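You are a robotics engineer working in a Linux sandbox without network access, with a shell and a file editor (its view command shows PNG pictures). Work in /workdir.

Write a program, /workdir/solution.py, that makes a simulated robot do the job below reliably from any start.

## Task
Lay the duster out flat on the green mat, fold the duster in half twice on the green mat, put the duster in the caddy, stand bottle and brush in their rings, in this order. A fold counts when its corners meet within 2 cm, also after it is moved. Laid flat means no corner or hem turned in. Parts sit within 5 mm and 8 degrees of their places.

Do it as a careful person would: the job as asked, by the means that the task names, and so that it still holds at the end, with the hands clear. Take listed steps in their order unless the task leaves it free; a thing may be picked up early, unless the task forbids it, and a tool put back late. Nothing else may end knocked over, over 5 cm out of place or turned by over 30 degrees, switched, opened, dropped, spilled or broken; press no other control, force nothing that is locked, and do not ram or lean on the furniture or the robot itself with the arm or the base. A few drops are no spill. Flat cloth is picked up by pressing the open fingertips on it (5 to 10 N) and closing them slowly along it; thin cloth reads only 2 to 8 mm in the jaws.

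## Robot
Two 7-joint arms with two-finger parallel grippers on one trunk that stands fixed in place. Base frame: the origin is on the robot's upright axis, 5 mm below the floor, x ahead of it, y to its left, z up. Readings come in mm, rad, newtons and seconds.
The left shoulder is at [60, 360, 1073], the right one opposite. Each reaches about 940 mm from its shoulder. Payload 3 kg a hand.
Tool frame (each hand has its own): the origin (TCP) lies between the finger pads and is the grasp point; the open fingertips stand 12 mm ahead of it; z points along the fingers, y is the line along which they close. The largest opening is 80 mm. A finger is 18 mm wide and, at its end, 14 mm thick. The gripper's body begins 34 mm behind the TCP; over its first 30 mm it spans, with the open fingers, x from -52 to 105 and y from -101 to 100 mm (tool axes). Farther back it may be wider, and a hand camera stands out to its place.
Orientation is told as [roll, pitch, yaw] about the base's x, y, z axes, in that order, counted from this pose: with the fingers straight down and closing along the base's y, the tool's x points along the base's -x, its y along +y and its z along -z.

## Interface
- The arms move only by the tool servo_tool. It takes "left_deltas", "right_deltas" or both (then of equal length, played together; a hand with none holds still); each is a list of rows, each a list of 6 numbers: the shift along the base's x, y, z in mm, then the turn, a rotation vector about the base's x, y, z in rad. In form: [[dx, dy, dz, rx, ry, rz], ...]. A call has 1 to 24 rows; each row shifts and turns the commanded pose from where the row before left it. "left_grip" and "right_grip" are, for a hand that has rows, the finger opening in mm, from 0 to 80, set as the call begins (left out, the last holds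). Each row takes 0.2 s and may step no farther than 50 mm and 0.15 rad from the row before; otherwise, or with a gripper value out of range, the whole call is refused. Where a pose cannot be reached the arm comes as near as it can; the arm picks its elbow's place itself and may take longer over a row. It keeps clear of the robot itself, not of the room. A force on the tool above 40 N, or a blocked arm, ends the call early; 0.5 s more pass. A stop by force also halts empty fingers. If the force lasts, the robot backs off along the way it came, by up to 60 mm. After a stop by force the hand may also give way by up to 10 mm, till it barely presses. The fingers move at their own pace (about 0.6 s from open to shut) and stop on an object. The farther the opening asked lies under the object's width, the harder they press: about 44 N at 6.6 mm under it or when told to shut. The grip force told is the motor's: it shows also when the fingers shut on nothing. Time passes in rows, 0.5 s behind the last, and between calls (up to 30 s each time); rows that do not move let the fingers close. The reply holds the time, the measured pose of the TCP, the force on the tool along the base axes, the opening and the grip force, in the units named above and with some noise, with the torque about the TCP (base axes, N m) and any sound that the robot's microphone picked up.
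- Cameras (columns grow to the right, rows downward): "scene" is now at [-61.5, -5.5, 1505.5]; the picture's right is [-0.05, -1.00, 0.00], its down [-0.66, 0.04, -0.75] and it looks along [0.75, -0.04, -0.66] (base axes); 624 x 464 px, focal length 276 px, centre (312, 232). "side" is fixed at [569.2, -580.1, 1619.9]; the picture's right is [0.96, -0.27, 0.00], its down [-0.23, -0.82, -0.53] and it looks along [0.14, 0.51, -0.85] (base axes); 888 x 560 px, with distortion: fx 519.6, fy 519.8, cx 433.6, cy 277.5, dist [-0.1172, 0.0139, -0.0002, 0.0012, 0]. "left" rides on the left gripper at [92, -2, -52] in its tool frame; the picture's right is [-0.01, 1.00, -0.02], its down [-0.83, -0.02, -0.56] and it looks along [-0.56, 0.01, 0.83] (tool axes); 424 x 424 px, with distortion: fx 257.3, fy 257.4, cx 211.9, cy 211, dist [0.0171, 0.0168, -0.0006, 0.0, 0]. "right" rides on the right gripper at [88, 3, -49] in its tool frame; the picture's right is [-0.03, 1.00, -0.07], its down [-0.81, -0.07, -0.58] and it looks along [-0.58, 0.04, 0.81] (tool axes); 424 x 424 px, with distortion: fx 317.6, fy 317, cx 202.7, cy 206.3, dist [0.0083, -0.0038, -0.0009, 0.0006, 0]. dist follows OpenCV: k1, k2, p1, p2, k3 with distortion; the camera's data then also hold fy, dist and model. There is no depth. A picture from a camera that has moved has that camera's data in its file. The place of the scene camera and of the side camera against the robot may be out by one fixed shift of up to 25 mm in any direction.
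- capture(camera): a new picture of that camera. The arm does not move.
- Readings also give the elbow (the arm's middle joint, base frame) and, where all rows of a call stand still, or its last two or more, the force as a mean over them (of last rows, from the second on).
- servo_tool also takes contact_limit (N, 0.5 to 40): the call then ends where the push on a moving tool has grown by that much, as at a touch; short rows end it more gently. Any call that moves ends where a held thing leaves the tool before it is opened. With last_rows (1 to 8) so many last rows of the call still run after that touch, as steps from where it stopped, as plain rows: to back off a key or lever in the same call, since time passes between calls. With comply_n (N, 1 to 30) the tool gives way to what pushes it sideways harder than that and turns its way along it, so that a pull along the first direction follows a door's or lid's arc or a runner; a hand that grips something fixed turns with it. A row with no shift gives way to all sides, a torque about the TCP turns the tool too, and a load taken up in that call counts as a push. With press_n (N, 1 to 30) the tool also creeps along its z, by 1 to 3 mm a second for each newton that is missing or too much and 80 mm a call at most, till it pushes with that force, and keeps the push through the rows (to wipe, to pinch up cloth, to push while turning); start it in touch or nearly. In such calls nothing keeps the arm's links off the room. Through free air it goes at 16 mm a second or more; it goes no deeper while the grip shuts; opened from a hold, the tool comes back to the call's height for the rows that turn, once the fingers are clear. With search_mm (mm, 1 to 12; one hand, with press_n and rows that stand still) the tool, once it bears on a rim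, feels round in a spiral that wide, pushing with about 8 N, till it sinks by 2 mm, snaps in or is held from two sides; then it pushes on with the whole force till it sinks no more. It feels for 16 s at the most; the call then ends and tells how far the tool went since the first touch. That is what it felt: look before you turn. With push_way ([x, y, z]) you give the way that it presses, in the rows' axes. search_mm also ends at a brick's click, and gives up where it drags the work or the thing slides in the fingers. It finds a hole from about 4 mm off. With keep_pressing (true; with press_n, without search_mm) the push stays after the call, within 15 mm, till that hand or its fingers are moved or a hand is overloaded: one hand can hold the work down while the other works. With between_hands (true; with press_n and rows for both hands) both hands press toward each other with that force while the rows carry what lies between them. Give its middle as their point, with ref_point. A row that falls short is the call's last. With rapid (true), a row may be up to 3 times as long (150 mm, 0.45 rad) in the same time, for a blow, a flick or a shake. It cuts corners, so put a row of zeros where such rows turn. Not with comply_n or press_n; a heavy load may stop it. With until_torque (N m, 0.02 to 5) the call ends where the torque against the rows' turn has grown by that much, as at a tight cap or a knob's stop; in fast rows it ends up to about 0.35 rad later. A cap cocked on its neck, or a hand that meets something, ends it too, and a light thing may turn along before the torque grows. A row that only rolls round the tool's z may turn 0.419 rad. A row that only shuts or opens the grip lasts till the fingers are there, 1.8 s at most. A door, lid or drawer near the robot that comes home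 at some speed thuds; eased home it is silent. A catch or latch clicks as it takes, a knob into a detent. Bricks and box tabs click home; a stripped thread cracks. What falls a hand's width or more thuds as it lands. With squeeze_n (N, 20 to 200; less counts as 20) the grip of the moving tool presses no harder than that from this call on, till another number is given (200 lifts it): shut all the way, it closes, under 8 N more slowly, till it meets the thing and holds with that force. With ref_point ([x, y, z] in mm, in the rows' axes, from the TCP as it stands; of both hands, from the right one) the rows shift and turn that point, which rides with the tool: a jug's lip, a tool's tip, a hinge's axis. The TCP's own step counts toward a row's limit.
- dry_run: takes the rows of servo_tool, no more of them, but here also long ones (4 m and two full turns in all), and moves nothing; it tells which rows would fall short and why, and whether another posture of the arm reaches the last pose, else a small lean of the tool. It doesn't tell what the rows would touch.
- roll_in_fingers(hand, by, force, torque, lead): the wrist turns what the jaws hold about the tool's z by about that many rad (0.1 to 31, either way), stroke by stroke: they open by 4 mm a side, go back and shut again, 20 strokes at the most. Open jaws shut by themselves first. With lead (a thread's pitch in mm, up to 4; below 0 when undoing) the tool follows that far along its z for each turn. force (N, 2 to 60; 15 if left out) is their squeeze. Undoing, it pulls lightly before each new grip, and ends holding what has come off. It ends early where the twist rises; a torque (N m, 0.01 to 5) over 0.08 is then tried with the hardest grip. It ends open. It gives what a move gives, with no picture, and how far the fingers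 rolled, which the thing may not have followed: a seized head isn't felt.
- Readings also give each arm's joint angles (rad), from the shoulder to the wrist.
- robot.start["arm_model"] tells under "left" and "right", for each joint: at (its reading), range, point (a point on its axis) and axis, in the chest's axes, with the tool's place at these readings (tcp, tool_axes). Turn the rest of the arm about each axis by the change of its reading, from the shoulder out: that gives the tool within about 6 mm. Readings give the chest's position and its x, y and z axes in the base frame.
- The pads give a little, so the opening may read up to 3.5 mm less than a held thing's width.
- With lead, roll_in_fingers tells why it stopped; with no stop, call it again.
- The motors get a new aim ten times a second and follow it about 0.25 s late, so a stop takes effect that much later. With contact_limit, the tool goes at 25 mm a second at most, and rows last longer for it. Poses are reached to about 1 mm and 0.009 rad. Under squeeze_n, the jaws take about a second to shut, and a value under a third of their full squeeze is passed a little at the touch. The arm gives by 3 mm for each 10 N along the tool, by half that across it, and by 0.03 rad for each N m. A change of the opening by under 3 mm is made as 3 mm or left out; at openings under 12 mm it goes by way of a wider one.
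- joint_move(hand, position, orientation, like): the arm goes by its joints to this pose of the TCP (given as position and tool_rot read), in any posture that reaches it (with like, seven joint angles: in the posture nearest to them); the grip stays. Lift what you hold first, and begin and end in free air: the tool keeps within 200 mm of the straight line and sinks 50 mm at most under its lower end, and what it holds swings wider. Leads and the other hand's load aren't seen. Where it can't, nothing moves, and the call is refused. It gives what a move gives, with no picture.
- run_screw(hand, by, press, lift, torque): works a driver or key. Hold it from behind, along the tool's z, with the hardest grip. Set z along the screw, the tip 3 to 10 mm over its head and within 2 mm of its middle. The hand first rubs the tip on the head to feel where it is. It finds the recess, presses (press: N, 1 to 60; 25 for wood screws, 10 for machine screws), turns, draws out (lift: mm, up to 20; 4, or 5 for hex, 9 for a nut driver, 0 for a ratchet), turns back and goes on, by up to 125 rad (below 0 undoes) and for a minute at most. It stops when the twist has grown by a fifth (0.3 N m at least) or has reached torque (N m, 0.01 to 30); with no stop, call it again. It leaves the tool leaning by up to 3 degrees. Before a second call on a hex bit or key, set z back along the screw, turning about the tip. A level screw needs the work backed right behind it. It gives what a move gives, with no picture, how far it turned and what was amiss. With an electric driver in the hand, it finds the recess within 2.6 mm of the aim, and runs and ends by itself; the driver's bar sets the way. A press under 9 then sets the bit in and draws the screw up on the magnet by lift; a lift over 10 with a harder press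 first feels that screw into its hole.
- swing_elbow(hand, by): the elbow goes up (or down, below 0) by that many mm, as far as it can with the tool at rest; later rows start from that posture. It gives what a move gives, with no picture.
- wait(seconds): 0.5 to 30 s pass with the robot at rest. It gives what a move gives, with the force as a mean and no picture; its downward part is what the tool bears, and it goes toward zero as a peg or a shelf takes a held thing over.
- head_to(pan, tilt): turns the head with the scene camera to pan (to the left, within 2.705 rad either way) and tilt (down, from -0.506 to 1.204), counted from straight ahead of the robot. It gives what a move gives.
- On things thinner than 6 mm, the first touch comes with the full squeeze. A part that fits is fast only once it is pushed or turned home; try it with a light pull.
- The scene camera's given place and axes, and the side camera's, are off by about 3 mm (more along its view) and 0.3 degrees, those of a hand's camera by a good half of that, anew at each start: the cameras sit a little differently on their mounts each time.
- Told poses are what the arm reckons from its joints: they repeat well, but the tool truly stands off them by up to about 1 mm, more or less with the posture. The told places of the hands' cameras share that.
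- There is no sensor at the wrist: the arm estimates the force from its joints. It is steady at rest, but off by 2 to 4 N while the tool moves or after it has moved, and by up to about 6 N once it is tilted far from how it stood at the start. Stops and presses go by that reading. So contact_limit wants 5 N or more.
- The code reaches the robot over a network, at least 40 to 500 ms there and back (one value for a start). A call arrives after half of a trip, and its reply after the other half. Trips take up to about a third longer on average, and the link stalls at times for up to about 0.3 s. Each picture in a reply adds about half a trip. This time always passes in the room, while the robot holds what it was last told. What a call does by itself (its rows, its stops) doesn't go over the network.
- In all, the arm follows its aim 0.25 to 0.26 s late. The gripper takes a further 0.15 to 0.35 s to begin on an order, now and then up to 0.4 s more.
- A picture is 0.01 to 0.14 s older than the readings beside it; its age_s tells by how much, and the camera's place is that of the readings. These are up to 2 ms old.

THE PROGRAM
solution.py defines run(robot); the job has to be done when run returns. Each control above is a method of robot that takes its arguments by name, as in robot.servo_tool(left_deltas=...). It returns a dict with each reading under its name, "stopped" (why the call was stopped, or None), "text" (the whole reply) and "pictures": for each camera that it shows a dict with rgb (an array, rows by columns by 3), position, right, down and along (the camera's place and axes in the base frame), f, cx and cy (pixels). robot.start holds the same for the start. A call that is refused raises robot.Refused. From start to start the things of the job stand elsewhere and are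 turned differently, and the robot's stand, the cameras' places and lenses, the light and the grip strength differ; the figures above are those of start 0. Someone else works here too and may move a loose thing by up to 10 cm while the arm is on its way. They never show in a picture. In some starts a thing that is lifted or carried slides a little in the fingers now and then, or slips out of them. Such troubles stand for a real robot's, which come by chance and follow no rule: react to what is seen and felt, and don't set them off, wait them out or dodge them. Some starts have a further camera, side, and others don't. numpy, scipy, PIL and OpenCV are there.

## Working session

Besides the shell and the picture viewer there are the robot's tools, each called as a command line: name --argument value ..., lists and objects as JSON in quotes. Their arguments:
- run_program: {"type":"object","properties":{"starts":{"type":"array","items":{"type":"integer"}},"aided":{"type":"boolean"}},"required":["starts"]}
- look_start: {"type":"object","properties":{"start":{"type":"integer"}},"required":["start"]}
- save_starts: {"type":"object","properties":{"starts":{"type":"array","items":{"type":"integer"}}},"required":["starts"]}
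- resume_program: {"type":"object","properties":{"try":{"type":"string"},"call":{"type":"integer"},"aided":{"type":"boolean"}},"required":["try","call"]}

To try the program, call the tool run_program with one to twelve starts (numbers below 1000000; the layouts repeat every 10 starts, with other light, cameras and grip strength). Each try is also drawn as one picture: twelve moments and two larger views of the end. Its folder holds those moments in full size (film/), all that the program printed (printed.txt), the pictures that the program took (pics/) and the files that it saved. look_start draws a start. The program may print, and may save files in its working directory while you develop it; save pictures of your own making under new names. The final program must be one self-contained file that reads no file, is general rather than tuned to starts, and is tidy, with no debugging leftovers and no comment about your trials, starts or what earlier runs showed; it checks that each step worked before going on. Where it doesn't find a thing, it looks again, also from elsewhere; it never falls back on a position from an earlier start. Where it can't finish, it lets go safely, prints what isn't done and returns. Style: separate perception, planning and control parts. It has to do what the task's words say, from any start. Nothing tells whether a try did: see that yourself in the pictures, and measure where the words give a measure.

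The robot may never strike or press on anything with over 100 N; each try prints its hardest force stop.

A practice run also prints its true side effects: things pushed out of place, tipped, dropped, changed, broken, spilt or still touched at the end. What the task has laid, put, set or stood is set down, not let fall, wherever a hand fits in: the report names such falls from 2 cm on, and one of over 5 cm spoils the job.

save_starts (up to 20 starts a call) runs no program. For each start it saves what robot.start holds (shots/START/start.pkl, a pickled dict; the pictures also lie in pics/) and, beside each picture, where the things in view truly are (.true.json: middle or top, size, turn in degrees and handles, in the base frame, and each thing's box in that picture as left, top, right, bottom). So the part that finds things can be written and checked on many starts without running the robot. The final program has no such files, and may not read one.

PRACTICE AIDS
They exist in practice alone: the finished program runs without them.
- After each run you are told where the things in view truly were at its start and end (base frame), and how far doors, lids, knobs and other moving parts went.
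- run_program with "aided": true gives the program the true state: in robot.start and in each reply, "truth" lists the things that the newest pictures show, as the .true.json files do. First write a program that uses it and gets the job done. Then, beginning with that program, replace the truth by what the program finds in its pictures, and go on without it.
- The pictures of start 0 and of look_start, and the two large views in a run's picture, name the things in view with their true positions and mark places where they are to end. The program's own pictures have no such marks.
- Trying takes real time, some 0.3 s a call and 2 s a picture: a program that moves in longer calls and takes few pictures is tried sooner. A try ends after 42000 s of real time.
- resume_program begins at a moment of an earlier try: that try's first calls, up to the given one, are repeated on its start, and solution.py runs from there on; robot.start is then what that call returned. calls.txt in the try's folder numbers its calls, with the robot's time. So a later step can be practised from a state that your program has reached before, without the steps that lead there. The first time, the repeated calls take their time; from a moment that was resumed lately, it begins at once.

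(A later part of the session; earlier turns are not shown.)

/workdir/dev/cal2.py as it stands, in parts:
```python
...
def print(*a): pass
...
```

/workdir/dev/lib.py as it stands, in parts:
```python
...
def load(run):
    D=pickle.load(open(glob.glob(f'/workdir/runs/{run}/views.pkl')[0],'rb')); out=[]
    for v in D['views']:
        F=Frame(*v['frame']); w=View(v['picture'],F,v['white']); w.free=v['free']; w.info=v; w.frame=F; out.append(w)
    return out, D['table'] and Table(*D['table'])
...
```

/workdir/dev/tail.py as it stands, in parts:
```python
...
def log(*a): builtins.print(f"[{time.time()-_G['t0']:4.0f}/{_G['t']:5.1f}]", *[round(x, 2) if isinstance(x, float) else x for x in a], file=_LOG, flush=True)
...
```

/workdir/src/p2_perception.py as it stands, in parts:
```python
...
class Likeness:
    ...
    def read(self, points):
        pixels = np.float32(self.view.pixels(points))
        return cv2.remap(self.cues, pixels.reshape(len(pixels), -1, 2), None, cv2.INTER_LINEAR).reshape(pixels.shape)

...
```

```bash
cd /workdir && python dev/dec.py 057; ls runs/057_start188 runs/057_start188/pics; cat runs/057_start188/log.txt | head -40; sed -n 1,350p src/p2_perception.py
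```

```text
180 r z29 d1.9 s-0.2 held +13,+24 err +6 miss +1,+6 drag +1,+0 t-x +24 gap +7,-10,+7
180 l z28 d1.5 s-0.0 held +8,+26 err +6 miss +3,-2 drag +2,+0 t-x +29 gap +4,-6,+11
181 r z28 d1.9 s-0.2 held +17,+22 err +3 miss -7,+9 drag +1,+1 t-x +27 gap +3,-5,+16
181 l z28 d1.9 s+0.0 held +8,+27 err +5 miss +2,-2 drag +3,-0 t-x +21 gap +2,-3,+8
182 r z29 d1.9 s-0.2 held +7,+26 err +6 miss +5,+8 drag +5,+0 t-x +18 gap -1,-3,+22
182 l z28 d1.5 s+0.0 held +8,+28 err +6 miss +5,+2 drag +4,-1 t-x +28 gap +4,-9,+12
183 r z28 d1.9 s+0.2 held +13,+27 err +2 miss -8,+0 drag +2,-0 t-x +20 gap -7,-7,+15
183 l z37 d1.3 s-0.2 held +12,+25 err +4 miss -5,-2 drag +0,+0 t-x +37 gap +0,-8,+9
184 r z29 d1.9 s-0.2 held +6,+28 err +4 miss +4,+6 drag +4,+0 t-x +16 gap -5,-5,+19
184 l z37 d1.3 s-0.0 held +11,+27 err +0 miss -3,+2 drag +0,-1 t-x +36 gap -1,-9,+9
185 r z29 d1.9 s+0.4 held +2,+29 err +6 miss +4,+10 drag +5,-1 t-x +16 gap -2,-10,+16
185 l z38 d1.3 s+0.0 held +11,+20 err +4 miss -2,+5 drag +0,-1 t-x +36 gap +2,-13,+9
186 r z28 d1.9 s-0.2 held +14,+26 err +2 miss -4,+8 drag +5,-1 t-x +22 gap -3,-6,+25
186 l z27 d1.5 s+0.0 held +17,+25 err +4 miss -8,+4 drag +1,-1 t-x +30 gap +0,-9,+8
187 r z28 d1.9 s-0.2 held +9,+30 err +5 miss +3,+14 drag +6,+0 t-x +19 gap -2,-8,+21
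187 l z28 d1.7 s+0.0 held +13,+20 err +1 miss -6,+2 drag +0,+0 t-x +27 gap -1,-12,+8
189 r z28 d1.9 s-0.2 held +16,+19 err +4 miss -7,+0 drag +1,+0 t-x +24 gap -0,+1,+9
189 l z37 d1.3 s-0.0 held +11,+30 err +2 miss -5,-4 drag -1,+1 t-x +37 gap -1,-4,+8
mean +11,+26,+4,-2,+4,+2,-0,+26,-0,-7,+13
sd [3.8 3.3 1.7 4.7 4.9 2.1 0.6 7.1 3.2 3.3 5.5]
180 z40 d1.9 s-0.2 held +8,+48 err -3,-3 miss -2,-4 drag +1,+0 t-x +19,+57 | +9,+6 +4,+6 +3,+2 =11/18
181 z42 d1.7 s-0.2 held +12,+49 err -2,-2 miss -2,-4 drag +4,+1 t-x +27,+58 | +6,+4 +5,+5 +1,+4 =7/20
182 z42 d1.9 s-0.2 held +15,+51 err -1,+1 miss -9,-12 drag +1,+1 t-x +23,+57 | +4,+0 +3,+9 +1,+6 =10/19
183 z42 d1.9 s-0.2 held +20,+54 err -1,+7 miss -5,+6 drag +1,+0 t-x +25,+62 | +7,-7 +14,+6 +2,+10 =18/20
184 z41 d1.9 s-0.2 held +21,+52 err -3,+5 miss -12,+2 drag +2,+1 t-x +34,+59 | +7,-2 +8,+5 +6,+7 =10/20
185 z43 d1.9 s-0.2 held +20,+51 err -3,+4 miss -8,+4 drag +2,+0 t-x +29,+54 | +10,-2 +11,+1 +4,-0 =11/20
186 z44 d1.9 s-0.2 held +18,+52 err -2,+2 miss -8,-12 drag +2,+2 t-x +37,+55 | +8,-1 +18,+5 +13,+5 =18/23
187 z42 d1.9 s-0.2 held +23,+49 err -4,-1 miss -12,+2 drag +0,+1 t-x +28,+53 | +9,-1 +8,-6 +3,-0 =9/19
189 z43 d1.9 s-0.2 held +13,+56 err -0,+0 miss -2,-4 drag +1,-0 t-x +20,+61 | +0,-1 +7,+7 -1,+9 =11/19
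mean +17,+51,-2,+1,-7,-3,+2,+1,+27,+57,+7,-0,+9,+4,+3,+5
sd [4.5 2.3 1.2 3.1 3.9 6.3 0.9 0.7 5.6 3.  2.8 3.6 4.5 4.1 3.9 3.5]
180 edge +2,+0,+0,+3,-4,+5 stow -7,-5,-10,-9,-7,-14 | bay +3,+2 -5,-0 -8,-7 =14/21 off -1,+3 -0.05
181 edge +1,+2,+0,+3,-2,+6 stow -3,-12,-4,-10,-8,-13 | bay +4,-6 +1,-2 -10,-3 =14/22 off -5,-1 -0.01
182 edge +3,+2,+1,+2,-0,+5 stow -2,-7,-2,-6,-6,-7 | bay +5,-5 +2,+5 -6,+4 =14/18 off -3,-1 -0.03
183 edge +0,+2,+1,+1,-1,+4 stow -0,-4,-4,-8,-4,-11 | bay +7,-10 +11,-0 -3,+4 =17/19 off +0,+1 -0.01
184 edge +1,+2,+0,+3,-1,+5 stow -1,-5,-4,-7,-9,-10 | bay +8,-5 +5,+2 -4,+1 =13/18 off -8,-1 -0.01
185 edge +1,+2,+0,+3,-1,+6 stow -2,-6,-7,-8,-7,-9 | bay +9,-6 +4,-4 -4,-3 =13/23 off -6,-3 -0.01
186 edge -1,+1,-2,+2,-3,+3 stow +1,-7,-3,-11,-5,-10 | bay +8,-7 +13,-4 +5,-3 =14/21 off +2,+3 -0.03
187 edge +2,+2,-1,+4,-2,+4 stow +1,-9,-2,-14,-1,-13 | bay +11,-7 +5,-16 -0,-9 =17/24 off -5,-2 -0.03
189 edge +1,+1,+1,+3,-2,+5 stow -3,-10,-6,-10,-8,-16 | bay -2,-10 +2,+1 -10,-2 =12/19 off -1,+5 -0.08
mean -1,-6,-4,-6,-8,-7,+6,-6,+4,-2,-4,-2
sd [2.1 2.3 2.4 2.1 2.5 2.6 3.6 3.2 5.1 5.5 4.5 4.3]
runs/057_start188:
calls.txt
film
film.png
log.txt
pics
printed.txt
rec.pkl
solution.py
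views.pkl

runs/057_start188/pics:
000_left.json
000_left.png
000_right.json
000_right.png
000_scene.json
000_scene.png
000_side.json
000_side.png
005_scene.json
005_scene.png
006_right.json
006_right.png
009_right.json
009_right.png
011_right.json
011_right.png
022_scene.json
022_scene.png
023_left.json
023_left.png
026_left.json
026_left.png
028_left.json
028_left.png
031_left.json
031_left.png
034_left.json
034_left.png
040_scene.json
040_scene.png
042_left.json
042_left.png
045_left.json
045_left.png
048_left.json
048_left.png
051_left.json
051_left.png
057_scene.json
057_scene.png
059_left.json
059_left.png
062_left.json
062_left.png
065_left.json
065_left.png
067_left.json
067_left.png
[  21/ 24.5] pressed 62 [35.4]
[  21/ 24.5] touch 9.4
[  22/ 25.9] table [-205.58111590795855, -204.70365090861387] [176.  207.5]
[  42/ 48.8] SETBACK the caddy was not found
[  64/ 75.5] SETBACK the caddy was not found
[  85/101.5] SETBACK the caddy was not found
[  87/104.9] FAILURE the caddy was not found
[  92/112.6] END calls 57
# ----------------------------------------------------------------------------------------------------------------
# Perception
# ----------------------------------------------------------------------------------------------------------------

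def table_white(rgb):
    """The colour that the pale table top has in this picture."""
    pixels = cv2.blur(np.float32(rgb), (5, 5)).reshape(-1, 3)
    pixels = pixels[pixels.max(axis=1) <= max(248, pixels.max(axis=1).min())]
    paleness = pixels.min(axis=1)
    return np.median(pixels[paleness >= np.percentile(paleness, 75)], axis=0) + 4


def colours(rgb, white):
    """Redness, yellowness and light, as log ratios against the table top."""
    red, green, blue = np.log((rgb + 4) / white).transpose(2, 0, 1)
    return red - green, green - blue, (red + green) / 2


class View:
    """A picture with its camera. Blockers are point clouds whose hulls hide the scene."""

    def __init__(self, picture, frame, white, blockers=()):
        self.picture, self.white = picture, white
        self.eye = frame.from_base(picture["position"])
        self.axes = frame.axes.T @ np.c_[picture["right"], picture["down"], picture["along"]]
        self.rgb = cv2.GaussianBlur(np.float32(picture["rgb"]), (0, 0), 0.6)
        self.free = np.ones(self.rgb.shape[:2], np.uint8)
        for points in blockers:
            cv2.fillConvexPoly(self.free, cv2.convexHull(np.int32(self.pixels(points))), 0)

    def pixels(self, points):
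        picture = self.picture
        local = (points - self.eye) @ self.axes
        depth = np.maximum(local[..., 2], 1.0)
        x, y = local[..., 0] / depth, local[..., 1] / depth
        k1, k2, p1, p2, k3 = picture.get("dist", np.zeros(5))
        r2 = np.minimum(x * x + y * y, 3.0)
        scale = 1 + r2 * (k1 + r2 * (k2 + r2 * k3))
        column = x * scale + 2 * p1 * x * y + p2 * (r2 + 2 * x * x)
        row = y * scale + 2 * p2 * x * y + p1 * (r2 + 2 * y * y)
        return np.stack([picture["f"] * column + picture["cx"],
                         picture.get("fy", picture["f"]) * row + picture["cy"]], axis=-1).clip(-5000, 5000)


class Chart:
    """A view redrawn on a level plane. Rows run along x."""

    def __init__(self, view, centre, half, height, cell=1.0):
        self.view, self.height, self.cell = view, height, cell
        self.corner = np.asarray(centre, float)[:2] - half
        xs, ys = (np.arange(0, 2 * h, cell) for h in np.broadcast_to(half, 2))
        self.grid = self.corner + np.stack(np.meshgrid(xs, ys, indexing="ij"), axis=-1)
        pixels = np.float32(view.pixels(np.dstack([self.grid, np.full(self.grid.shape[:2], height)])))
        self.seen = cv2.remap(view.free, pixels, None, cv2.INTER_NEAREST) > 0
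        rgb = cv2.remap(view.rgb, pixels, None, cv2.INTER_LINEAR, borderMode=cv2.BORDER_REPLICATE)
        self.rgb = rgb  #D
        self.redness, self.yellowness, self.light = colours(rgb, view.white)

    def mask(self, colour):
        red, yellow = self.redness, self.yellowness
        return self.seen & {
            "green": (red < -0.16) & (yellow > 0.3 * red - 0.03),
            "yellow": (yellow > 0.36) & (yellow > 1.8 * red) & (red > -0.16),
            "red": (red > 0.2) & (yellow < 0.55 * red + 0.05),
            "blue": (red < -0.25) & (yellow < -0.15),
            "wood": (red > 0.05) & (yellow > 0.03) & (red + yellow > 0.2) & (yellow < 0.8),
        }[colour]

    def morph(self, mask, operation, radius):
        size = 2 * max(1, round(radius / self.cell)) + 1
        disc = cv2.getStructuringElement(cv2.MORPH_ELLIPSE, (size, size))
        return cv2.morphologyEx(np.uint8(mask), operation, disc) > 0

    def outlines(self, mask, least_area):
        """Outer borders of the mask's patches, the largest first."""
        contours = cv2.findContours(np.uint8(mask), cv2.RETR_EXTERNAL, cv2.CHAIN_APPROX_NONE)[0]
        borders = [self.corner + self.cell * contour[:, 0, ::-1] for contour in contours]
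        return sorted((border for border in borders if area(border) >= least_area), key=area, reverse=True)

    def inside(self, polygon):
        cells = np.int32(np.round((polygon - self.corner) / self.cell))[:, ::-1]
        return cv2.fillPoly(np.zeros(self.seen.shape, np.uint8), [np.ascontiguousarray(cells)], 1) > 0

    def sample(self, layer, points):
        return map_coordinates(np.float32(layer), np.moveaxis((points - self.corner) / self.cell, -1, 0), order=1)

    def in_sight(self, points):
        """Which of the points lie clear of the picture's border and of the fingers."""
        return self.sample(self.morph(np.pad(self.seen[1:-1, 1:-1], 1), cv2.MORPH_ERODE, 3), points) > 0.5

    def scale(self, height):
        """How much larger than life the chart draws what lies at that height."""
        return (self.view.eye[2] - self.height) / (self.view.eye[2] - height)

    def drawn(self, points, height):
        """Where the chart draws points that lie at that height."""
        return self.view.eye[:2] + (points - self.view.eye[:2]) * self.scale(height)


def area(polygon):
    return cv2.contourArea(np.float32(polygon))


def bounding_box(points):
    """The tightest rectangle: its place, turned by 45 degrees at most, and its half sizes."""
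    (x, y), _, degrees = cv2.minAreaRect(np.float32(points))
    yaw = wrap(np.radians(degrees), np.pi / 2)
    return Place(np.array([x, y]), yaw), np.ptp(spin(points, -yaw), axis=0) / 2


def rectangle(place, half):
    return place.centre + spin(np.array([[-1, 1], [1, 1], [1, -1], [-1, -1]]) * half, place.yaw)


def spot_patch(view, colour, centre, half, height, least_area):
    """The middle of the largest patch of that colour, or None."""
    chart = Chart(view, centre, half, height, cell=3.0)
    borders = chart.outlines(chart.morph(chart.mask(colour), cv2.MORPH_CLOSE, 6), least_area)
    return bounding_box(borders[0])[0].centre if borders else None


def mat_height(views, centre):
    """The height at which two views draw the mat alike."""
    def mismatch(height, layer, cell):
        first, second = (Chart(view, centre, 240.0, height, cell) for view in views)
        mat = first.morph(first.mask("green") | second.mask("green"), cv2.MORPH_DILATE, 4)
        shared = mat & first.seen & second.seen
        if shared.sum() < 200:
            return np.inf
        difference = (getattr(first, layer) - getattr(second, layer))[shared]
        return np.abs(difference - np.median(difference)).mean()

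    rough = min(np.arange(-120.0, 121.0, 6.0), key=lambda height: mismatch(height, "redness", 4.0))
    return min(rough + np.arange(-8.0, 8.1, 0.5), key=lambda height: mismatch(height, "light", 2.0))


def find_mat(views, centre, height):
    """The mat's place and half sizes, or None."""
    charts = [Chart(view, centre, 340.0, height) for view in views]
    green = np.any([chart.mask("green") for chart in charts], axis=0)
    green = charts[0].morph(charts[0].morph(green, cv2.MORPH_CLOSE, 3), cv2.MORPH_OPEN, 3)
    borders = charts[0].outlines(green, 50000)
    return bounding_box(borders[0]) if borders else None


def find_table_edge(view, mat_half):
    """The x of the table's near edge, which runs along the mat's, or None."""
    chart = Chart(view, (-mat_half[0] - 66, 0), np.array([60.0, mat_half[1]]), 0.0, cell=0.5)
    steps = sum(np.abs(layer[4:] - layer[:-4]) for layer in (chart.light, chart.redness, chart.yellowness))
    profile = np.median(steps * (chart.seen[4:] & chart.seen[:-4]), axis=1)
    profile -= np.median(profile)
    if profile.max() < 0.02:
        return None
    row = np.flatnonzero(profile > 0.6 * profile.max())[-1]
    rows = np.arange(max(0, row - 8), row + 1)
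    return np.average(chart.grid[rows + 2, 0, 0], weights=profile[rows].clip(0) ** 2)


def find_ring(chart, near):
    """The bright circular rim close to that point, and how clearly it shows."""
    spokes = towards(np.linspace(0, 2 * np.pi, 40, endpoint=False)).T
    radii = np.arange(20.0, 38.1, 0.5)
    for reach, step in ((10.0, 1.0), (1.0, 0.25)):
        centres = near + box_points(*[np.arange(-reach, reach + 0.01, step)] * 2, [0])[:, :2]
        light = chart.sample(chart.light, centres[:, None, None] + radii[:, None, None] * spokes)
        ridge = (2 * light[:, 7:-7] - light[:, :-14] - light[:, 14:]).clip(-0.4, 0.4).mean(axis=2)
        best, size = np.unravel_index(ridge.argmax(), ridge.shape)
        near = centres[best]
    return Ring(near, radii[size + 7]), ridge.max()


def fit_caddy(view, near):
    """The place of the caddy's rim, with the yaw along its long side, or None."""
    chart = Chart(view, near, 300.0, CADDY_RIM)
    borders = chart.outlines(chart.morph(chart.mask("yellow"), cv2.MORPH_CLOSE, 2), 25000)
    if not borders:
        return None
    border = borders[0][chart.in_sight(borders[0])][::2]
    core = chart.outlines(chart.morph(chart.inside(borders[0]), cv2.MORPH_OPEN, 30), 20000)
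    if not core or len(border) < 150:
        return None

    def misfit(guess):
        points, eye = (spin(p - guess[:2], -guess[2]) for p in (border, view.eye[:2]))
        rim = np.array([-CADDY_HALF, CADDY_HALF])
        foot = eye + (rim - CADDY_TAPER * np.sign(rim) - eye) * chart.scale(0.0)
        return np.maximum(np.minimum(rim, foot)[0] - points, points - np.maximum(rim, foot)[1]).max(axis=1)

    box = bounding_box(core[0])[0]
    fit = min((least_squares(misfit, [*box.centre, box.yaw + quarter], loss="cauchy", f_scale=2.0,
                             x_scale=[1, 1, 0.01]) for quarter in (0, np.pi / 2)), key=lambda f: f.cost)
    return Place(fit.x[:2], fit.x[2]) if np.mean(np.abs(fit.fun) < 4) > 0.6 else None


def find_caddy(view, near, known=None):
    """The caddy with its bay and its rings, the wider ring first, or None. Its yaw points from bay to rings."""
    place = fit_caddy(view, near)
    if place is None:
        return None
    if known:
        return moved_caddy(known, place.centre - known.centre, wrap(place.yaw - known.yaw, np.pi))
    centre, yaw = place
    tops = Chart(view, centre, 200.0, RING_HEIGHT, cell=0.7)
    ends = {end: [find_ring(tops, centre + spin(RING_OFFSET * (1, side), end)) for side in (-1, 1)]
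            for end in (yaw, yaw + np.pi)}
    yaw = max(ends, key=lambda end: sum(clarity for _, clarity in ends[end]))
    rings = sorted((ring for ring, _ in ends[yaw]), key=lambda ring: -ring.radius)
    return Caddy(centre, yaw, centre - BAY_OFFSET * towards(yaw), rings)


def moved_caddy(caddy, shift, angle):
    centre, yaw = caddy.centre + shift, caddy.yaw + angle
    rings = [Ring(centre + spin(ring.centre - caddy.centre, angle), ring.radius) for ring in caddy.rings]
    return Caddy(centre, yaw, centre - BAY_OFFSET * towards(yaw), rings)


def caddy_shadow(chart, caddy, margin):
    """The cells in which the chart draws the caddy."""
    corners = np.vstack([chart.drawn(rectangle(caddy, CADDY_HALF + margin), z) for z in (0.0, RING_HEIGHT)])
    return chart.inside(cv2.convexHull(np.float32(corners))[:, 0])


def caddy_strayed(view, caddy):
    """Whether the view shows some of the caddy beside its known place."""
    chart = Chart(view, caddy.centre, 280.0, CADDY_RIM / 2, cell=2.0)
    stray = chart.mask("yellow") & ~caddy_shadow(chart, caddy, 10) & (chart.light > -1.6)
    return bool(chart.outlines(chart.morph(stray, cv2.MORPH_OPEN, 4), 1200))


def find_part(view, part, near, reach, caddy=None):
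    """Where the part stands on the table within reach of that point and outside the given caddy, or None."""
    heights = np.linspace(*part.coloured[0], 24) - 0.01
    radii = girth(part, heights) / 2
    chart = Chart(view, near, reach + 70.0, heights.mean(), cell=0.7)

    def misfit(centre, points):
        return (cdist(points, chart.drawn(centre, heights[:, None])) - radii * chart.scale(heights)).min(axis=1)

    chart.seen &= misfit(near, chart.grid.reshape(-1, 2)).reshape(chart.seen.shape) < reach
    if caddy is not None:
        chart.seen &= ~caddy_shadow(chart, caddy, 3)
    fits = []
    for border in chart.outlines(chart.morph(chart.mask(part.colour), cv2.MORPH_OPEN, 3), 1.6 * radii.max() ** 2)[:6]:
        points = border[chart.in_sight(border)]
        if len(points) >= 50 and area(border) < 6000:
            fit = least_squares(misfit, border.mean(axis=0), loss="cauchy", args=(points,))
            fits.append((np.mean(np.abs(fit.fun) < 1.8), tuple(fit.x)))
    log("part", part.name, [(round(s, 2), np.array(c)) for s, c in fits])  #D
    return np.array(max(fits)[1]) if fits and max(fits)[0] > 0.6 else None


def part_tint(view, part, spot):
    """The colour of the standing part's head, as yellowness + i redness."""
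    chart = Chart(view, spot, 8.0, part.head)
    return complex(np.median(chart.yellowness), np.median(chart.redness))


class Likeness:
    """Tells how well a view bears out that a part of that tint has its head at a point and lies along an axis."""

    def __init__(self, view, part, tint):
        redness, yellowness, light = map(np.float32, colours(view.rgb, view.white))
        change = np.log((cv2.blur(yellowness, (3, 3)) + 1j * cv2.blur(redness, (3, 3)) + 1e-6) / tint) - 0.08
        alike = np.exp(-((change.real / 0.3) ** 2 + (change.imag / 0.18) ** 2) / (1 if part.streaked else 4))
        grain = cv2.GaussianBlur(np.abs(light - cv2.medianBlur(light, 5)) * (redness > -0.12), (0, 0), 2.5)
        streaks = (grain / (0.025 + 1.5 * np.median(grain)) - 1).clip(-1, 1)
        self.view = view
        self.cues = np.float32(np.dstack([(3 * alike - 1).clip(-1, 1), streaks]) * view.free[..., None])
        rim = resampled(part.profile, 5.0)
        (heights, radii), (rises, flares) = ((rim[1:] + rim[:-1]) / 2).T, np.diff(rim, axis=0).T
        spokes = towards((np.arange(12) + 0.5) * np.pi / 6).T
        self.skin = np.array([[at(r * spoke, h) for spoke in spokes] for h, r in zip(heights - part.head, radii)])
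        self.normals = np.array([[unit(at(dh * spoke, -dr)) for spoke in spokes] for dh, dr in zip(rises, flares)])
        self.areas = 5.0 * radii * np.pi / 6
        self.coloured, self.streaked, self.top = (sum((low <= heights) & (heights <= high + 1) for low, high in spans)
                                                  for spans in (part.coloured, part.streaked, part.coloured[:1]))

    def read(self, points):
        pixels = np.float32(self.view.pixels(points))
        return cv2.remap(self.cues, pixels.reshape(len(pixels), -1, 2), None, cv2.INTER_LINEAR).reshape(pixels.shape)

    def __call__(self, heads, axes):
        """For each head and axis: the area that agrees less that which does not, the same of the top, and its area."""
        sight = unit(self.view.eye - heads)
        aside = unit(np.cross(axes, sight))
        frames = np.stack([np.cross(aside, axes), aside, axes], axis=1)[:, None]
        skin, normals = heads[:, None, None] + self.skin @ frames, self.normals @ frames
        shown = np.einsum("nijk,nk->nij", normals, sight).clip(0) * self.areas[:, None]
        tinted, streaks = np.einsum("nijc,nij->cni", self.read(skin), shown)
        beside = self.read((skin + 6 * normals)[:, :, [2, 9]])[..., 0].clip(0).sum(axis=2)
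        shown = shown.sum(axis=2)
        agreed = np.where(self.coloured, tinted, 0.7 * self.streaked * streaks - 0.25 * (tinted + shown)) - 15 * beside
        sunk = (-3 - skin[..., 2].min(axis=(1, 2))).clip(0)
        return agreed.sum(axis=1) - 25 * sunk, agreed @ self.top - 25 * sunk, shown @ self.top


def find_stance(views, part, tint, near, reach, certainty):
    """How the part stands or lies within reach of that point, or None if the views agree by less than certainty."""
    if len(views) < 2:
        return None
    judges, dice = [Likeness(view, part, tint) for view in views], np.random.default_rng(0)
    steps = np.arange(-reach, reach, 7.0)
    grid = (at(near) + box_points(steps, steps, np.arange(12.0, 190.0, 7.0))).reshape(len(steps), -1, 3)
    tinted = np.array([judge.read(grid)[..., 0] for judge in judges])
    heads = grid[(tinted.sum(axis=0) > 1.2) & (tinted.min(axis=0) > -0.1)]
    if not len(heads):
        return None
    heads, axes = dice.choice(heads, (16, 500)), unit(dice.normal(size=(16, 500, 3)) + 0.4 * UP)
    for spread in 0.8 ** np.arange(14):
        verdicts = [[judge(*tries) for tries in zip(heads, axes)] for judge in judges]
        agreed, top_agreed, top_area = np.sum(verdicts, axis=0).swapaxes(0, 1)
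        leaders = np.argsort(-agreed.max(axis=1))[:3 + int(13 * spread)]
        best = leaders, agreed[leaders].argmax(axis=1)
        head, axis, share = heads[best][0], axes[best][0], (top_agreed / top_area)[best][0]
        jitter = spread * dice.normal(size=(2, len(leaders), 80, 3)) * np.linspace(0, 1, 80)[:, None] ** 0.3
        heads, axes = heads[best][:, None] + 8 * jitter[0], unit(axes[best][:, None] + 0.25 * jitter[1])
    log("stance", part.name, head, axis, round(share, 2))  #D
    return Stance(head - part.head * axis, head, axis) if share > certainty else None


def stands_free(stance, caddy):
    """Whether the part stands upright on the table, outside the caddy."""
    outside = (np.abs(spin(stance.foot[:2] - caddy.centre, -caddy.yaw)) > CADDY_HALF).any()
    return outside and stance.axis[2] > 0.95 and stance.foot[2] < 16


def duster_mask(chart, table):
    """The red checks, and the pale ones between them. Beyond the table, deeper reds belong to other things."""
    red, on_table = chart.mask("red"), chart.grid[..., 0] > table.edge + 5
    if (red & on_table).any():
        depth = chart.redness - chart.light
        foreign = depth > np.percentile(depth[red & on_table], 92) + 0.2
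        red &= on_table | ~chart.morph(foreign, cv2.MORPH_DILATE, 2)
    red = chart.morph(red, cv2.MORPH_OPEN, 2) & (chart.grid[..., 0] > table.edge - 60)
    on_mat = (np.abs(chart.grid - chart.drawn(np.zeros(2), 0.0)) < table.mat_half * chart.scale(0.0) - 7).all(axis=2)
    pale = on_mat & chart.seen & ~chart.mask("green") & ~chart.morph(chart.mask("yellow"), cv2.MORPH_DILATE, 4)
    pale = chart.morph(pale, cv2.MORPH_OPEN, 3) & chart.morph(red, cv2.MORPH_DILATE, 24)
    return chart.morph(red | pale, cv2.MORPH_CLOSE, 15)


def find_duster(views, table, near, half, height):
    """The outline on which all the views agree, a point to each mm, or None."""
    charts = [Chart(view, near, half, height) for view in views]
    masks = [duster_mask(chart, table) for chart in charts]
    agreed = np.all([mask | ~chart.seen for mask, chart in zip(masks, charts)], axis=0) & np.any(masks, axis=0)
    borders = charts[0].outlines(agreed, 6000)
    show(charts, borders[:1])  #D
    return resampled(np.vstack([borders[0][::3], borders[0][:1]]), 1.0) if borders else None
```

```bash
cd /workdir && python - <<'EOF'
from PIL import Image
d='runs/057_start188/pics/'
ims=[Image.open(d+n) for n in ('026_left.png','028_left.png','031_left.png','034_left.png')]
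W=Image.new('RGB',(424*4,424))
for i,m in enumerate(ims): W.paste(m,(424*i,0))
W.save('tmp/a.png')
EOF
sed -n 1,200p dev/build.py; ls dev
```

```text
import sys,glob,re
src="".join(open(f).read().rstrip()+"\n\n\n" for f in sorted(glob.glob('/workdir/src/p*.py'))).rstrip()+"\n"
if sys.argv[1:]==['final']:
    src="".join(l for l in src.splitlines(True) if not l.rstrip().endswith('#D'))
else:
    src+=open('/workdir/dev/tail.py').read()+"".join(open(f).read() for f in sys.argv[1:])
compile(src,'solution.py','exec'); open('/workdir/solution.py','w').write(src); print(len(src.splitlines()),'lines')

import ast,builtins,symtable
G={}; import os; os.chdir('/workdir/tmp'); exec(compile(src,'solution.py','exec'),G)
def walk(t):
    for y in t.get_symbols():
        if t.get_name()!='top' and y.is_global() and y.is_referenced() and y.get_name() not in G and not hasattr(builtins,y.get_name()): print('UNDEFINED',t.get_name(),y.get_name())
    for c in t.get_children(): walk(c)
walk(symtable.symtable(src,'s','exec'))
tree=ast.parse(src); attrs={}
for c in [n for n in tree.body if isinstance(n,ast.ClassDef)]:
    attrs[c.name]=set(dir(G[c.name]))|{n.attr for n in ast.walk(c) if isinstance(n,ast.Attribute) and isinstance(n.ctx,ast.Store)}
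for c in tree.body:
    for n in ast.walk(c):
        if isinstance(n,ast.Attribute):
            o=ast.unparse(n.value).split('.')[-1]; k={'rig':'Rig','planner':'Planner','job':'Job','chart':'Chart','quad':'Quad','self':getattr(c,'name',None)}.get(o)
            if k in attrs and n.attr not in attrs[k] and k!='_Spy': print('NO ATTR',n.lineno,ast.unparse(n))
base.py
build.py
cal1.py
cal2.py
cv.py
dec.py
dec1.py
dec10.py
dec11.py
dec12.py
dec13.py
dec14.py
dec2.py
dec3.py
dec4.py
dec5.py
dec6.py
dec7.py
dec8.py
dec9.py
e1.py
e10.py
e11.py
e12.py
e13.py
e2.py
e3.py
e4.py
e5.py
e6.py
e7.py
e8.py
e9.py
ed.py
f1.py
f1opts.py
f2.py
fit.py
fp.py
fs.py
hv.py
hv2.py
hv3.py
hv4.py
kin.py
lc.py
lg.sh
lib.py
m2.py
mkset.py
mont.py
nc.py
nc2.py
nc3.py
reach.py
reg.py
reg1.py
reg2.py
reg3.py
reg4.py
reg5.py
rs.py
show.py
sp.py
sq.py
st.py
stv.py
t10.py
t11.py
t9.py
tail.py
test_plan.py
test_static.py
x1.py
x10.py
x2.py
x3.py
x4.py
x5.py
x6.py
x7.py
x8.py
x9.py
z.py
```

View /workdir/tmp/a.png

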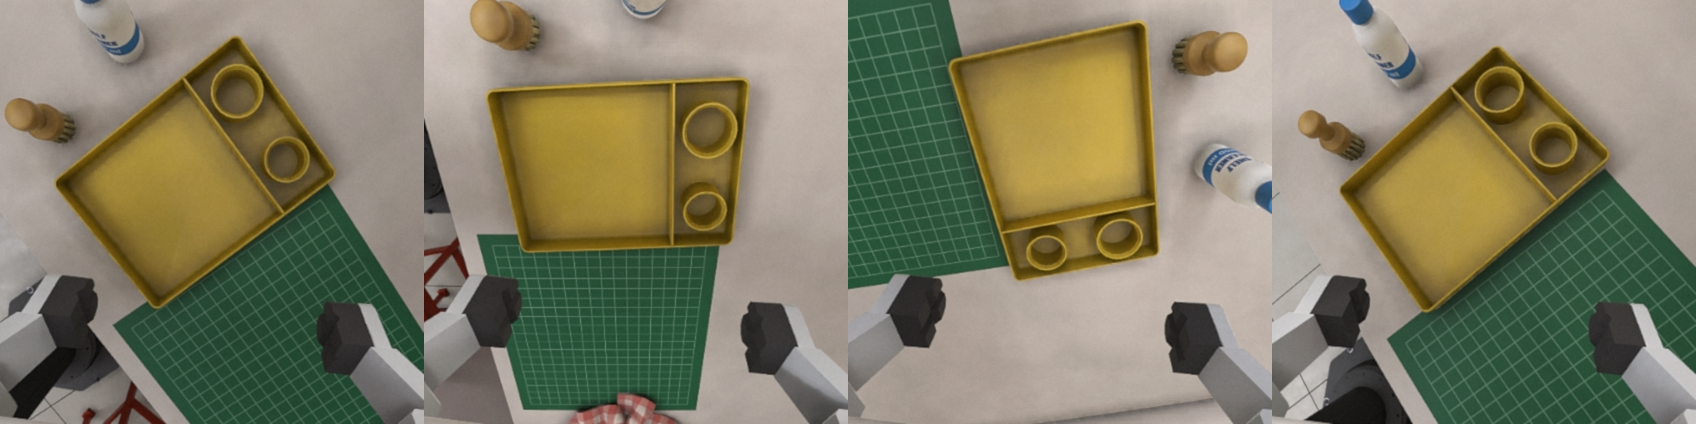

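```bash
cd /workdir && grep -h -E "\] (touch|table|pressed 62|early touch 62)" runs/057_start18[0-7]/log.txt; grep -h "\] touch" runs/0[45]*/log.txt | awk '{print $NF}' | sort -n | tr '\n' ' '; sed -n 1,26p runs/057_start188/calls.txt | cut -c1-330; cat dev/tail.py
```

```text
[  20/ 24.4] pressed 62 [29.1]
[  20/ 24.4] touch 3.1
[  22/ 25.7] table [-209.32988636818536, -211.6117444952029] [180.  209.5]
[  22/ 26.1] pressed 62 [26.5]
[  22/ 26.1] touch 0.5
[  23/ 27.2] table [-211.1722982753806, -206.7180460868654] [180.  208.5]
[  23/ 28.4] pressed 62 [21.8]
[  23/ 28.4] touch -4.2
[  25/ 29.6] table [-205.2263665770253, -212.99369063658222] [184. 211.]
[  21/ 26.0] pressed 62 [32.1]
[  21/ 26.0] touch 6.1
[  23/ 27.4] table [-209.71917460048138, -207.6138857676684] [179.5 210. ]
[  20/ 22.3] pressed 62 [29.4]
[  20/ 22.3] touch 3.4
[  21/ 23.4] table [-208.2861946456853, -209.0348933410957] [178.5 208. ]
[  21/ 25.6] pressed 62 [27.4]
[  21/ 25.6] touch 1.4
[  22/ 26.9] table [-210.08482752458477, -210.4751810007325] [179. 209.]
[  23/ 28.3] pressed 62 [27.1]
[  23/ 28.3] touch 1.1
[  24/ 29.9] table [-208.2811679157705, -209.137402385069] [179.  208.5]
[  21/ 24.7] pressed 62 [29.8]
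[  21/ 24.7] touch 3.8
[  22/ 26.0] table [-210.28238223314034, -210.70530124998626] [180.5 211.5]
-8.2 -6.5 -6.2 -6.1 -6.0 -5.8 -4.9 -4.6 -4.3 -4.2 -4.1 -3.3 -3.1 -2.7 -2.3 -2.2 -2.1 -2.1 -1.8 -1.6 -1.6 -1.5 -1.5 -1.3 -1.3 -1.3 -1.2 -0.8 -0.7 -0.5 -0.5 -0.4 -0.4 -0.3 -0.2 -0.1 -0.1 -0.1 -0.1 0.0 0.0 0.0 0.3 0.5 0.5 0.5 0.5 0.5 0.6 0.7 0.8 1.1 1.2 1.2 1.2 1.3 1.4 1.4 1.5 1.5 1.6 1.6 1.6 1.7 1.8 1.8 1.9 2.0 2.0 2.1 2.5 2.6 2.6 2.7 2.7 2.7 2.9 3.0 3.0 3.1 3.1 3.2 3.2 3.3 3.4 3.5 3.5 3.6 3.8 3.8 3.8 3.9 3.9 4.0 4.1 4.2 4.2 4.3 4.3 4.3 4.4 4.6 4.8 4.9 5.0 5.0 5.0 5.1 5.6 6.1 6.7 6.9 8.1 9.1 9.4 9.6 9.7 10.0 10.3 10.6 11.3 12.1 12.4 12.5 1 2.2 s servo_tool
2 4.3 s servo_tool
3 5.6 s head_to
4 5.9 s capture
5 6.5 s capture
6 11.2 s servo_tool
7 11.5 s capture
8 13.8 s servo_tool
9 14.1 s capture
10 18.7 s servo_tool
11 20.0 s servo_tool
12 23.1 s servo_tool
13 24.5 s servo_tool
14 25.9 s servo_tool
15 29.6 s servo_tool
16 30.9 s head_to
17 31.3 s capture
18 31.8 s capture
19 36.9 s servo_tool
20 37.2 s capture
21 39.6 s servo_tool
22 39.9 s capture
23 43.1 s servo_tool
24 43.5 s capture
25 48.8 s servo_tool
26 49.1 s capture


# ---- debug tail
import time, pickle, traceback, builtins
np.set_printoptions(precision=1, suppress=True, linewidth=220, legacy="1.25")
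_LOG = open("log.txt", "w"); _G = dict(n=0, truth={}, t0=time.time(), t=0, job=None, views=[])
def log(*a): builtins.print(f"[{time.time()-_G['t0']:4.0f}/{_G['t']:5.1f}]", *[round(x, 2) if isinstance(x, float) else x for x in a], file=_LOG, flush=True)
def own():
    d = _G["truth"].get("duster")
    return _G["job"].rig.frame.from_base(np.array(d["own_corners"])) if d else None
def tell(tag):
    C = own()
    if C is None: return
    d = _G["truth"]["duster"]; near = [f"{i}{j}:{length(C[i] - C[j]):.0f}/{length((C[i] - C[j])[:2]):.0f}" for i in range(4) for j in range(i + 1, 4) if length(C[i] - C[j]) < 90]
    if len(near) == 6:
        a = heading(C.mean(0) - _G["job"].rig.frame.from_base(d["centre"])) - np.pi / 4; D = (C - C[1]) @ turn(UP, a)
        near.append("STK " + "".join(str(D[i].round().astype(int).tolist()) for i in (0, 3, 2)).replace(" ", "") + f" {cdist(C, C).max():.0f}/{cdist(C[:, :2], C[:, :2]).max():.0f}")
    log("  TRUE", tag, C.round().astype(int).tolist(), "open", d["lies_open"], "top", round(d["top_z"] - _G["job"].rig.frame.origin[2]), *near)
def show(charts, borders, tag="v"):
    for chart in charts:
        im = np.uint8((chart.rgb / chart.view.white * 200).clip(0, 255))[..., ::-1].copy(); im[~chart.seen] //= 2
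        for b in borders:
            q = np.int32((b - chart.corner) / chart.cell); im[q[::3, 0], q[::3, 1]] = (255, 255, 0)
        im = im[::-1, ::-1].copy(); C = own()
        for i, q in enumerate(C if C is not None else []):
            r, c = np.array(im.shape[:2]) - 1 - np.int32((chart.drawn(q[:2], q[2]) - chart.corner) / chart.cell)
            cv2.circle(im, (int(c), int(r)), 3, (255, 0, 0), 1); cv2.putText(im, str(i), (int(c) + 5, int(r)), 0, 0.5, (255, 0, 0))
        _G["n"] += 1; cv2.imwrite(f"{tag}{_G['n']:02d}.png", im)
    if tag == "v": tell(f"v{_G['n']}")
def true_part(part):
    t = _G["truth"].get({"bottle": "shelf cleaner bottle", "brush": "round shelf brush"}[part.name])
    return _G["job"].rig.frame.from_base(t["centre"]) if t else np.full(3, np.nan)
def true_tilt(part): return _G["truth"].get({"bottle": "shelf cleaner bottle", "brush": "round shelf brush"}[part.name], {}).get("tilt")
def true_ring(near):
    t = _G["truth"].get("caddy"); F = _G["job"].rig.frame
    if not t: return np.full(2, np.nan)
    return min((F.from_base(t["centre"])[:2] + spin(RING_OFFSET * (1, k), np.radians(t["yaw"] + 90) - F.yaw) for k in (1, -1)), key=lambda c: length(c - near))
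def true_bay():
    T = _G["truth"]
    return spin(np.subtract(T["duster"]["centre"], T["caddy_top"]["top"])[:2], -np.radians(T["caddy_top"]["yaw"] + 90)) if "caddy_top" in T else None
_REC = {}
def rec(key, **kw):
    rig = _G["job"].rig; d = _G["truth"].get("duster")
    _REC[key] = dict(kw, C=own(), centre=d and rig.frame.from_base(d["centre"]), pose={h: tuple(rig.pose(h)) for h in HANDS}, w={h: rig.opening(h) for h in HANDS}, call=_G.get("calls"), view=len(_G["views"]), edge=_G["job"].table.edge)
def peek(job, hands):
    if PEEK:
        for h in hands: job.rig.look(h)
        tell("peek")
def variant(*v):
    x = v[_G["rng"].integers(len(v))]; log("VARIANT", x); return x
PEEK = False
def hook_tip(job, tip): return tip
def hook_task(job, left): return False
def hook_offset(): return 0
def save_state(job, tag):
    r = job.rig; s = r.robot.start
    _REC["state_" + tag] = dict(call=_G["calls"], arm_model=s["arm_model"], frame=(r.frame.origin, r.frame.yaw), table=tuple(job.table), whites=r.whites, caddy=(*job.caddy[:3], [tuple(x) for x in job.caddy.rings]), spots={p.name: v for p, v in job.spots.items()}, resting=set(job.resting))
    log("STATE", tag, _G["calls"])
class _Spy:
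    def __init__(self, robot): self._r = robot; self.start = self._note(robot.start); self.Refused = robot.Refused
    def _note(self, r):
        _G["t"] = r.get("time_s", _G["t"]); tr = r.get("truth") or []
        for t in tr.get("things", tr) if isinstance(tr, dict) else tr: _G["truth"][t["name"] + ("_top" if "top" in t else "")] = t
        if _G["job"] and own() is not None: _REC["last"] = dict(C=own(), centre=_G["job"].rig.frame.from_base(_G["truth"]["duster"]["centre"]))
        return r
    def __getattr__(self, name):
        def call(**kw):
            r = self._note(getattr(self._r, name)(**kw)); _G["calls"] = _G.get("calls", 0) + 1
            if r.get("stopped") and ("contact_limit" not in kw or "40" in r["stopped"]): log("  STOP", name, r["stopped"][:150])
            return r
        return call
_init, _look, _run = Job.__init__, Rig.look, run
def _spy_init(self, robot): _G["job"] = self; _init(self, robot)
def _spy_look(self, camera):
    v = _look(self, camera); _G["views"].append(dict(camera=camera, picture=v.picture, white=v.white, free=v.free, truth=dict(_G["truth"]), frame=(self.frame.origin, self.frame.yaw), n=_G["n"], t=_G["t"])); return v
Job.__init__, Rig.look = _spy_init, _spy_look
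def setup(robot): pass
def run(robot):
    _G["rng"] = np.random.default_rng(int(sum(1000 * p["f"] + p["cx"] for p in robot.start["pictures"].values())))
    setup(robot)
    try: _run(_Spy(robot))
    except Exception: log(traceback.format_exc())
    log("END calls", _G.get("calls")); pickle.dump(_REC, open("rec.pkl", "wb")); pickle.dump(dict(views=_G["views"], table=_G["job"].table and tuple(_G["job"].table)), open("views.pkl", "wb"))
```

```bash
cd /workdir && cat > tmp/tz.py <<'EOF'
import pickle,glob,re,numpy as np
for d in sorted(glob.glob('runs/0[345]*')):
    try: V=pickle.load(open(d+'/views.pkl','rb'))
    except Exception as e: continue
    L=open(d+'/log.txt').read(); m=re.search(r'\] touch (\S+)',L)
    v=V['views'][-1]; t=v['truth'].get('green mat_top')
    if not m or not t: continue
    e=v['frame'][0][2]-t['top'][2]
    print(d[5:],m.group(1),round(e,1),np.round(V['table'][1]) if V['table'] else None, 'early' if 'early touch 62' in L else '')
EOF
python tmp/tz.py > tmp/tz.txt; sort -k3 -n tmp/tz.txt | awk 'NR<=4{print} {a[NR]=$0} END{print NR; for(i=NR-14;i<=NR;i++) print a[i]}'; awk '{print $3}' tmp/tz.txt | sort -n | tr '\n' ' '
```

```text
035_start57 1.5 -1.0 [180. 209.] 
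052_start156 -6.1 -0.6 [182. 212.] 
053_start160 -0.1 -0.6 [182. 210.] 
036_start67 -6.5 -0.5 [180. 210.] 
193
042_start85 0.0 1.0 [180. 210.] 
051_start145 -0.5 1.0 [179. 208.] 
035_start51 3.6 1.1 [180. 210.] 
042_start80 8.1 1.1 [181. 211.] 
043_start80 9.6 1.1 [180. 212.] 
045_start80 10.6 1.1 [180. 212.] 
050_start135 -0.4 1.1 [179. 209.] 
056_start175 1.6 1.1 [180. 210.] 
033_start51 3.7 1.2 [179. 209.] 
044_start95 1.2 1.2 [178. 208.] 
053_start165 2.7 1.2 [182. 210.] 
042_start81 -6.2 1.3 [182. 211.] 
047_start119 3.0 1.5 [179. 209.] 
039_start75 2.0 2.0 [178. 208.] 
057_start188 9.4 8.4 [176. 208.] 
-1.0 -0.6 -0.6 -0.5 -0.5 -0.5 -0.5 -0.4 -0.4 -0.4 -0.3 -0.3 -0.3 -0.3 -0.3 -0.3 -0.3 -0.2 -0.2 -0.2 -0.2 -0.2 -0.2 -0.2 -0.2 -0.1 -0.1 -0.1 -0.1 -0.1 -0.1 -0.1 -0.1 -0.1 0.0 0.0 0.0 0.0 0.0 0.0 0.0 0.0 0.0 0.0 0.0 0.0 0.0 0.0 0.0 0.0 0.0 0.0 0.0 0.0 0.0 0.1 0.1 0.1 0.1 0.1 0.1 0.1 0.1 0.1 0.1 0.1 0.1 0.1 0.1 0.1 0.2 0.2 0.2 0.2 0.2 0.2 0.2 0.2 0.2 0.2 0.2 0.2 0.2 0.2 0.2 0.2 0.2 0.2 0.2 0.2 0.2 0.2 0.2 0.2 0.3 0.3 0.3 0.3 0.3 0.3 0.3 0.3 0.3 0.3 0.3 0.3 0.3 0.3 0.3 0.3 0.3 0.3 0.3 0.4 0.4 0.4 0.4 0.4 0.4 0.4 0.4 0.4 0.4 0.4 0.4 0.4 0.4 0.4 0.4 0.4 0.4 0.4 0.4 0.4 0.5 0.5 0.5 0.5 0.5 0.5 0.5 0.5 0.5 0.5 0.5 0.5 0.5 0.5 0.5 0.5 0.6 0.6 0.6 0.6 0.6 0.6 0.6 0.6 0.7 0.7 0.7 0.7 0.7 0.7 0.7 0.7 0.7 0.8 0.8 0.8 0.8 0.8 0.9 0.9 0.9 0.9 0.9 0.9 1.0 1.0 1.1 1.1 1.1 1.1 1.1 1.1 1.2 1.2 1.2 1.3 1.5 2.0 8.4 
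```

```bash
cd /workdir && cat > solution.py <<'EOF'
def run(robot):
    r = robot.start
    print(r["right_position"], r["right_ft_force"], r["stopped"], r["right_tool_rot"])
    for f in (5, 5, 10, 10, 12):
        r = robot.servo_tool(right_deltas=[[0.0]*6]*3, press_n=f, push_way=[0,0,-1])
        print(f, r["right_position"], r["right_ft_force"], r["stopped"])
    robot.servo_tool(right_deltas=[[0,0,30,0,0,0]]*3)
EOF
```

```text
(no output)
```

resume_program --try "057_start188" --call 12 --aided true

```text
start 188: the program ran to its end; ended at 32 s after 6 calls; force stops 0; side effects: none; picture: runs/058_start188/film.png
truly, at the start (base frame, mm): duster middle [813.0, -329.0, 762.0], its own corners [[803.0, -354.0, 745.0], [920.0, -368.0, 745.0], [783.0, -219.0, 746.0], [662.0, -387.0, 747.0]], 35% lying open; green mat top [752.0, -72.0, 742.0], turned -85.0 degrees; caddy top [723.0, 235.0, 746.0], turned -83.0 degrees; caddy middle [763.0, 240.0, 762.0], turned -83.0 degrees; shelf cleaner bottle middle [771.0, 434.0, 813.0], turned -61.0 degrees; round shelf brush middle [642.0, 387.0, 790.0], turned -78.0 degrees
truly, at the end (base frame, mm): duster middle [813.0, -329.0, 762.0], its own corners [[803.0, -354.0, 745.0], [920.0, -368.0, 745.0], [783.0, -219.0, 746.0], [662.0, -387.0, 747.0]], 35% lying open; green mat top [752.0, -72.0, 742.0], turned -85.0 degrees; caddy top [723.0, 235.0, 746.0], turned -83.0 degrees; caddy middle [763.0, 240.0, 762.0], turned -83.0 degrees; shelf cleaner bottle middle [771.0, 434.0, 813.0], turned -61.0 degrees; round shelf brush middle [642.0, 387.0, 790.0], turned -78.0 degrees
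truly, parts that move: shelf light switch turns from -7 (shut) to 7 (open) degrees: 7 at the start, 7 to 7 on the way, 7 at the end; ceiling light switch turns from -7 (shut) to 7 (open) degrees: 7 at the start, 7 to 7 on the way, 7 at the end
[643.4, -62.3, 765.1] [-0.3, -0.4, 2.6] stopped in row 12 (right hand): the force on the tool changed by as much as was asked; the commanded pose now lies on the row's line, as far along as the tool got [0.0, 0.002, 0.085]
5 [643.1, -62.5, 762.6] [-1.6, -0.9, 3.2] None
5 [643.2, -62.6, 761.9] [-0.5, -0.6, 2.6] None
10 [643.5, -62.4, 755.4] [-1.2, -1.9, 2.2] None
10 [643.3, -62.3, 754.1] [-5.5, -4.4, 10.7] None
12 [643.3, -62.3, 754.1] [-6.3, -4.7, 12.6] None
```

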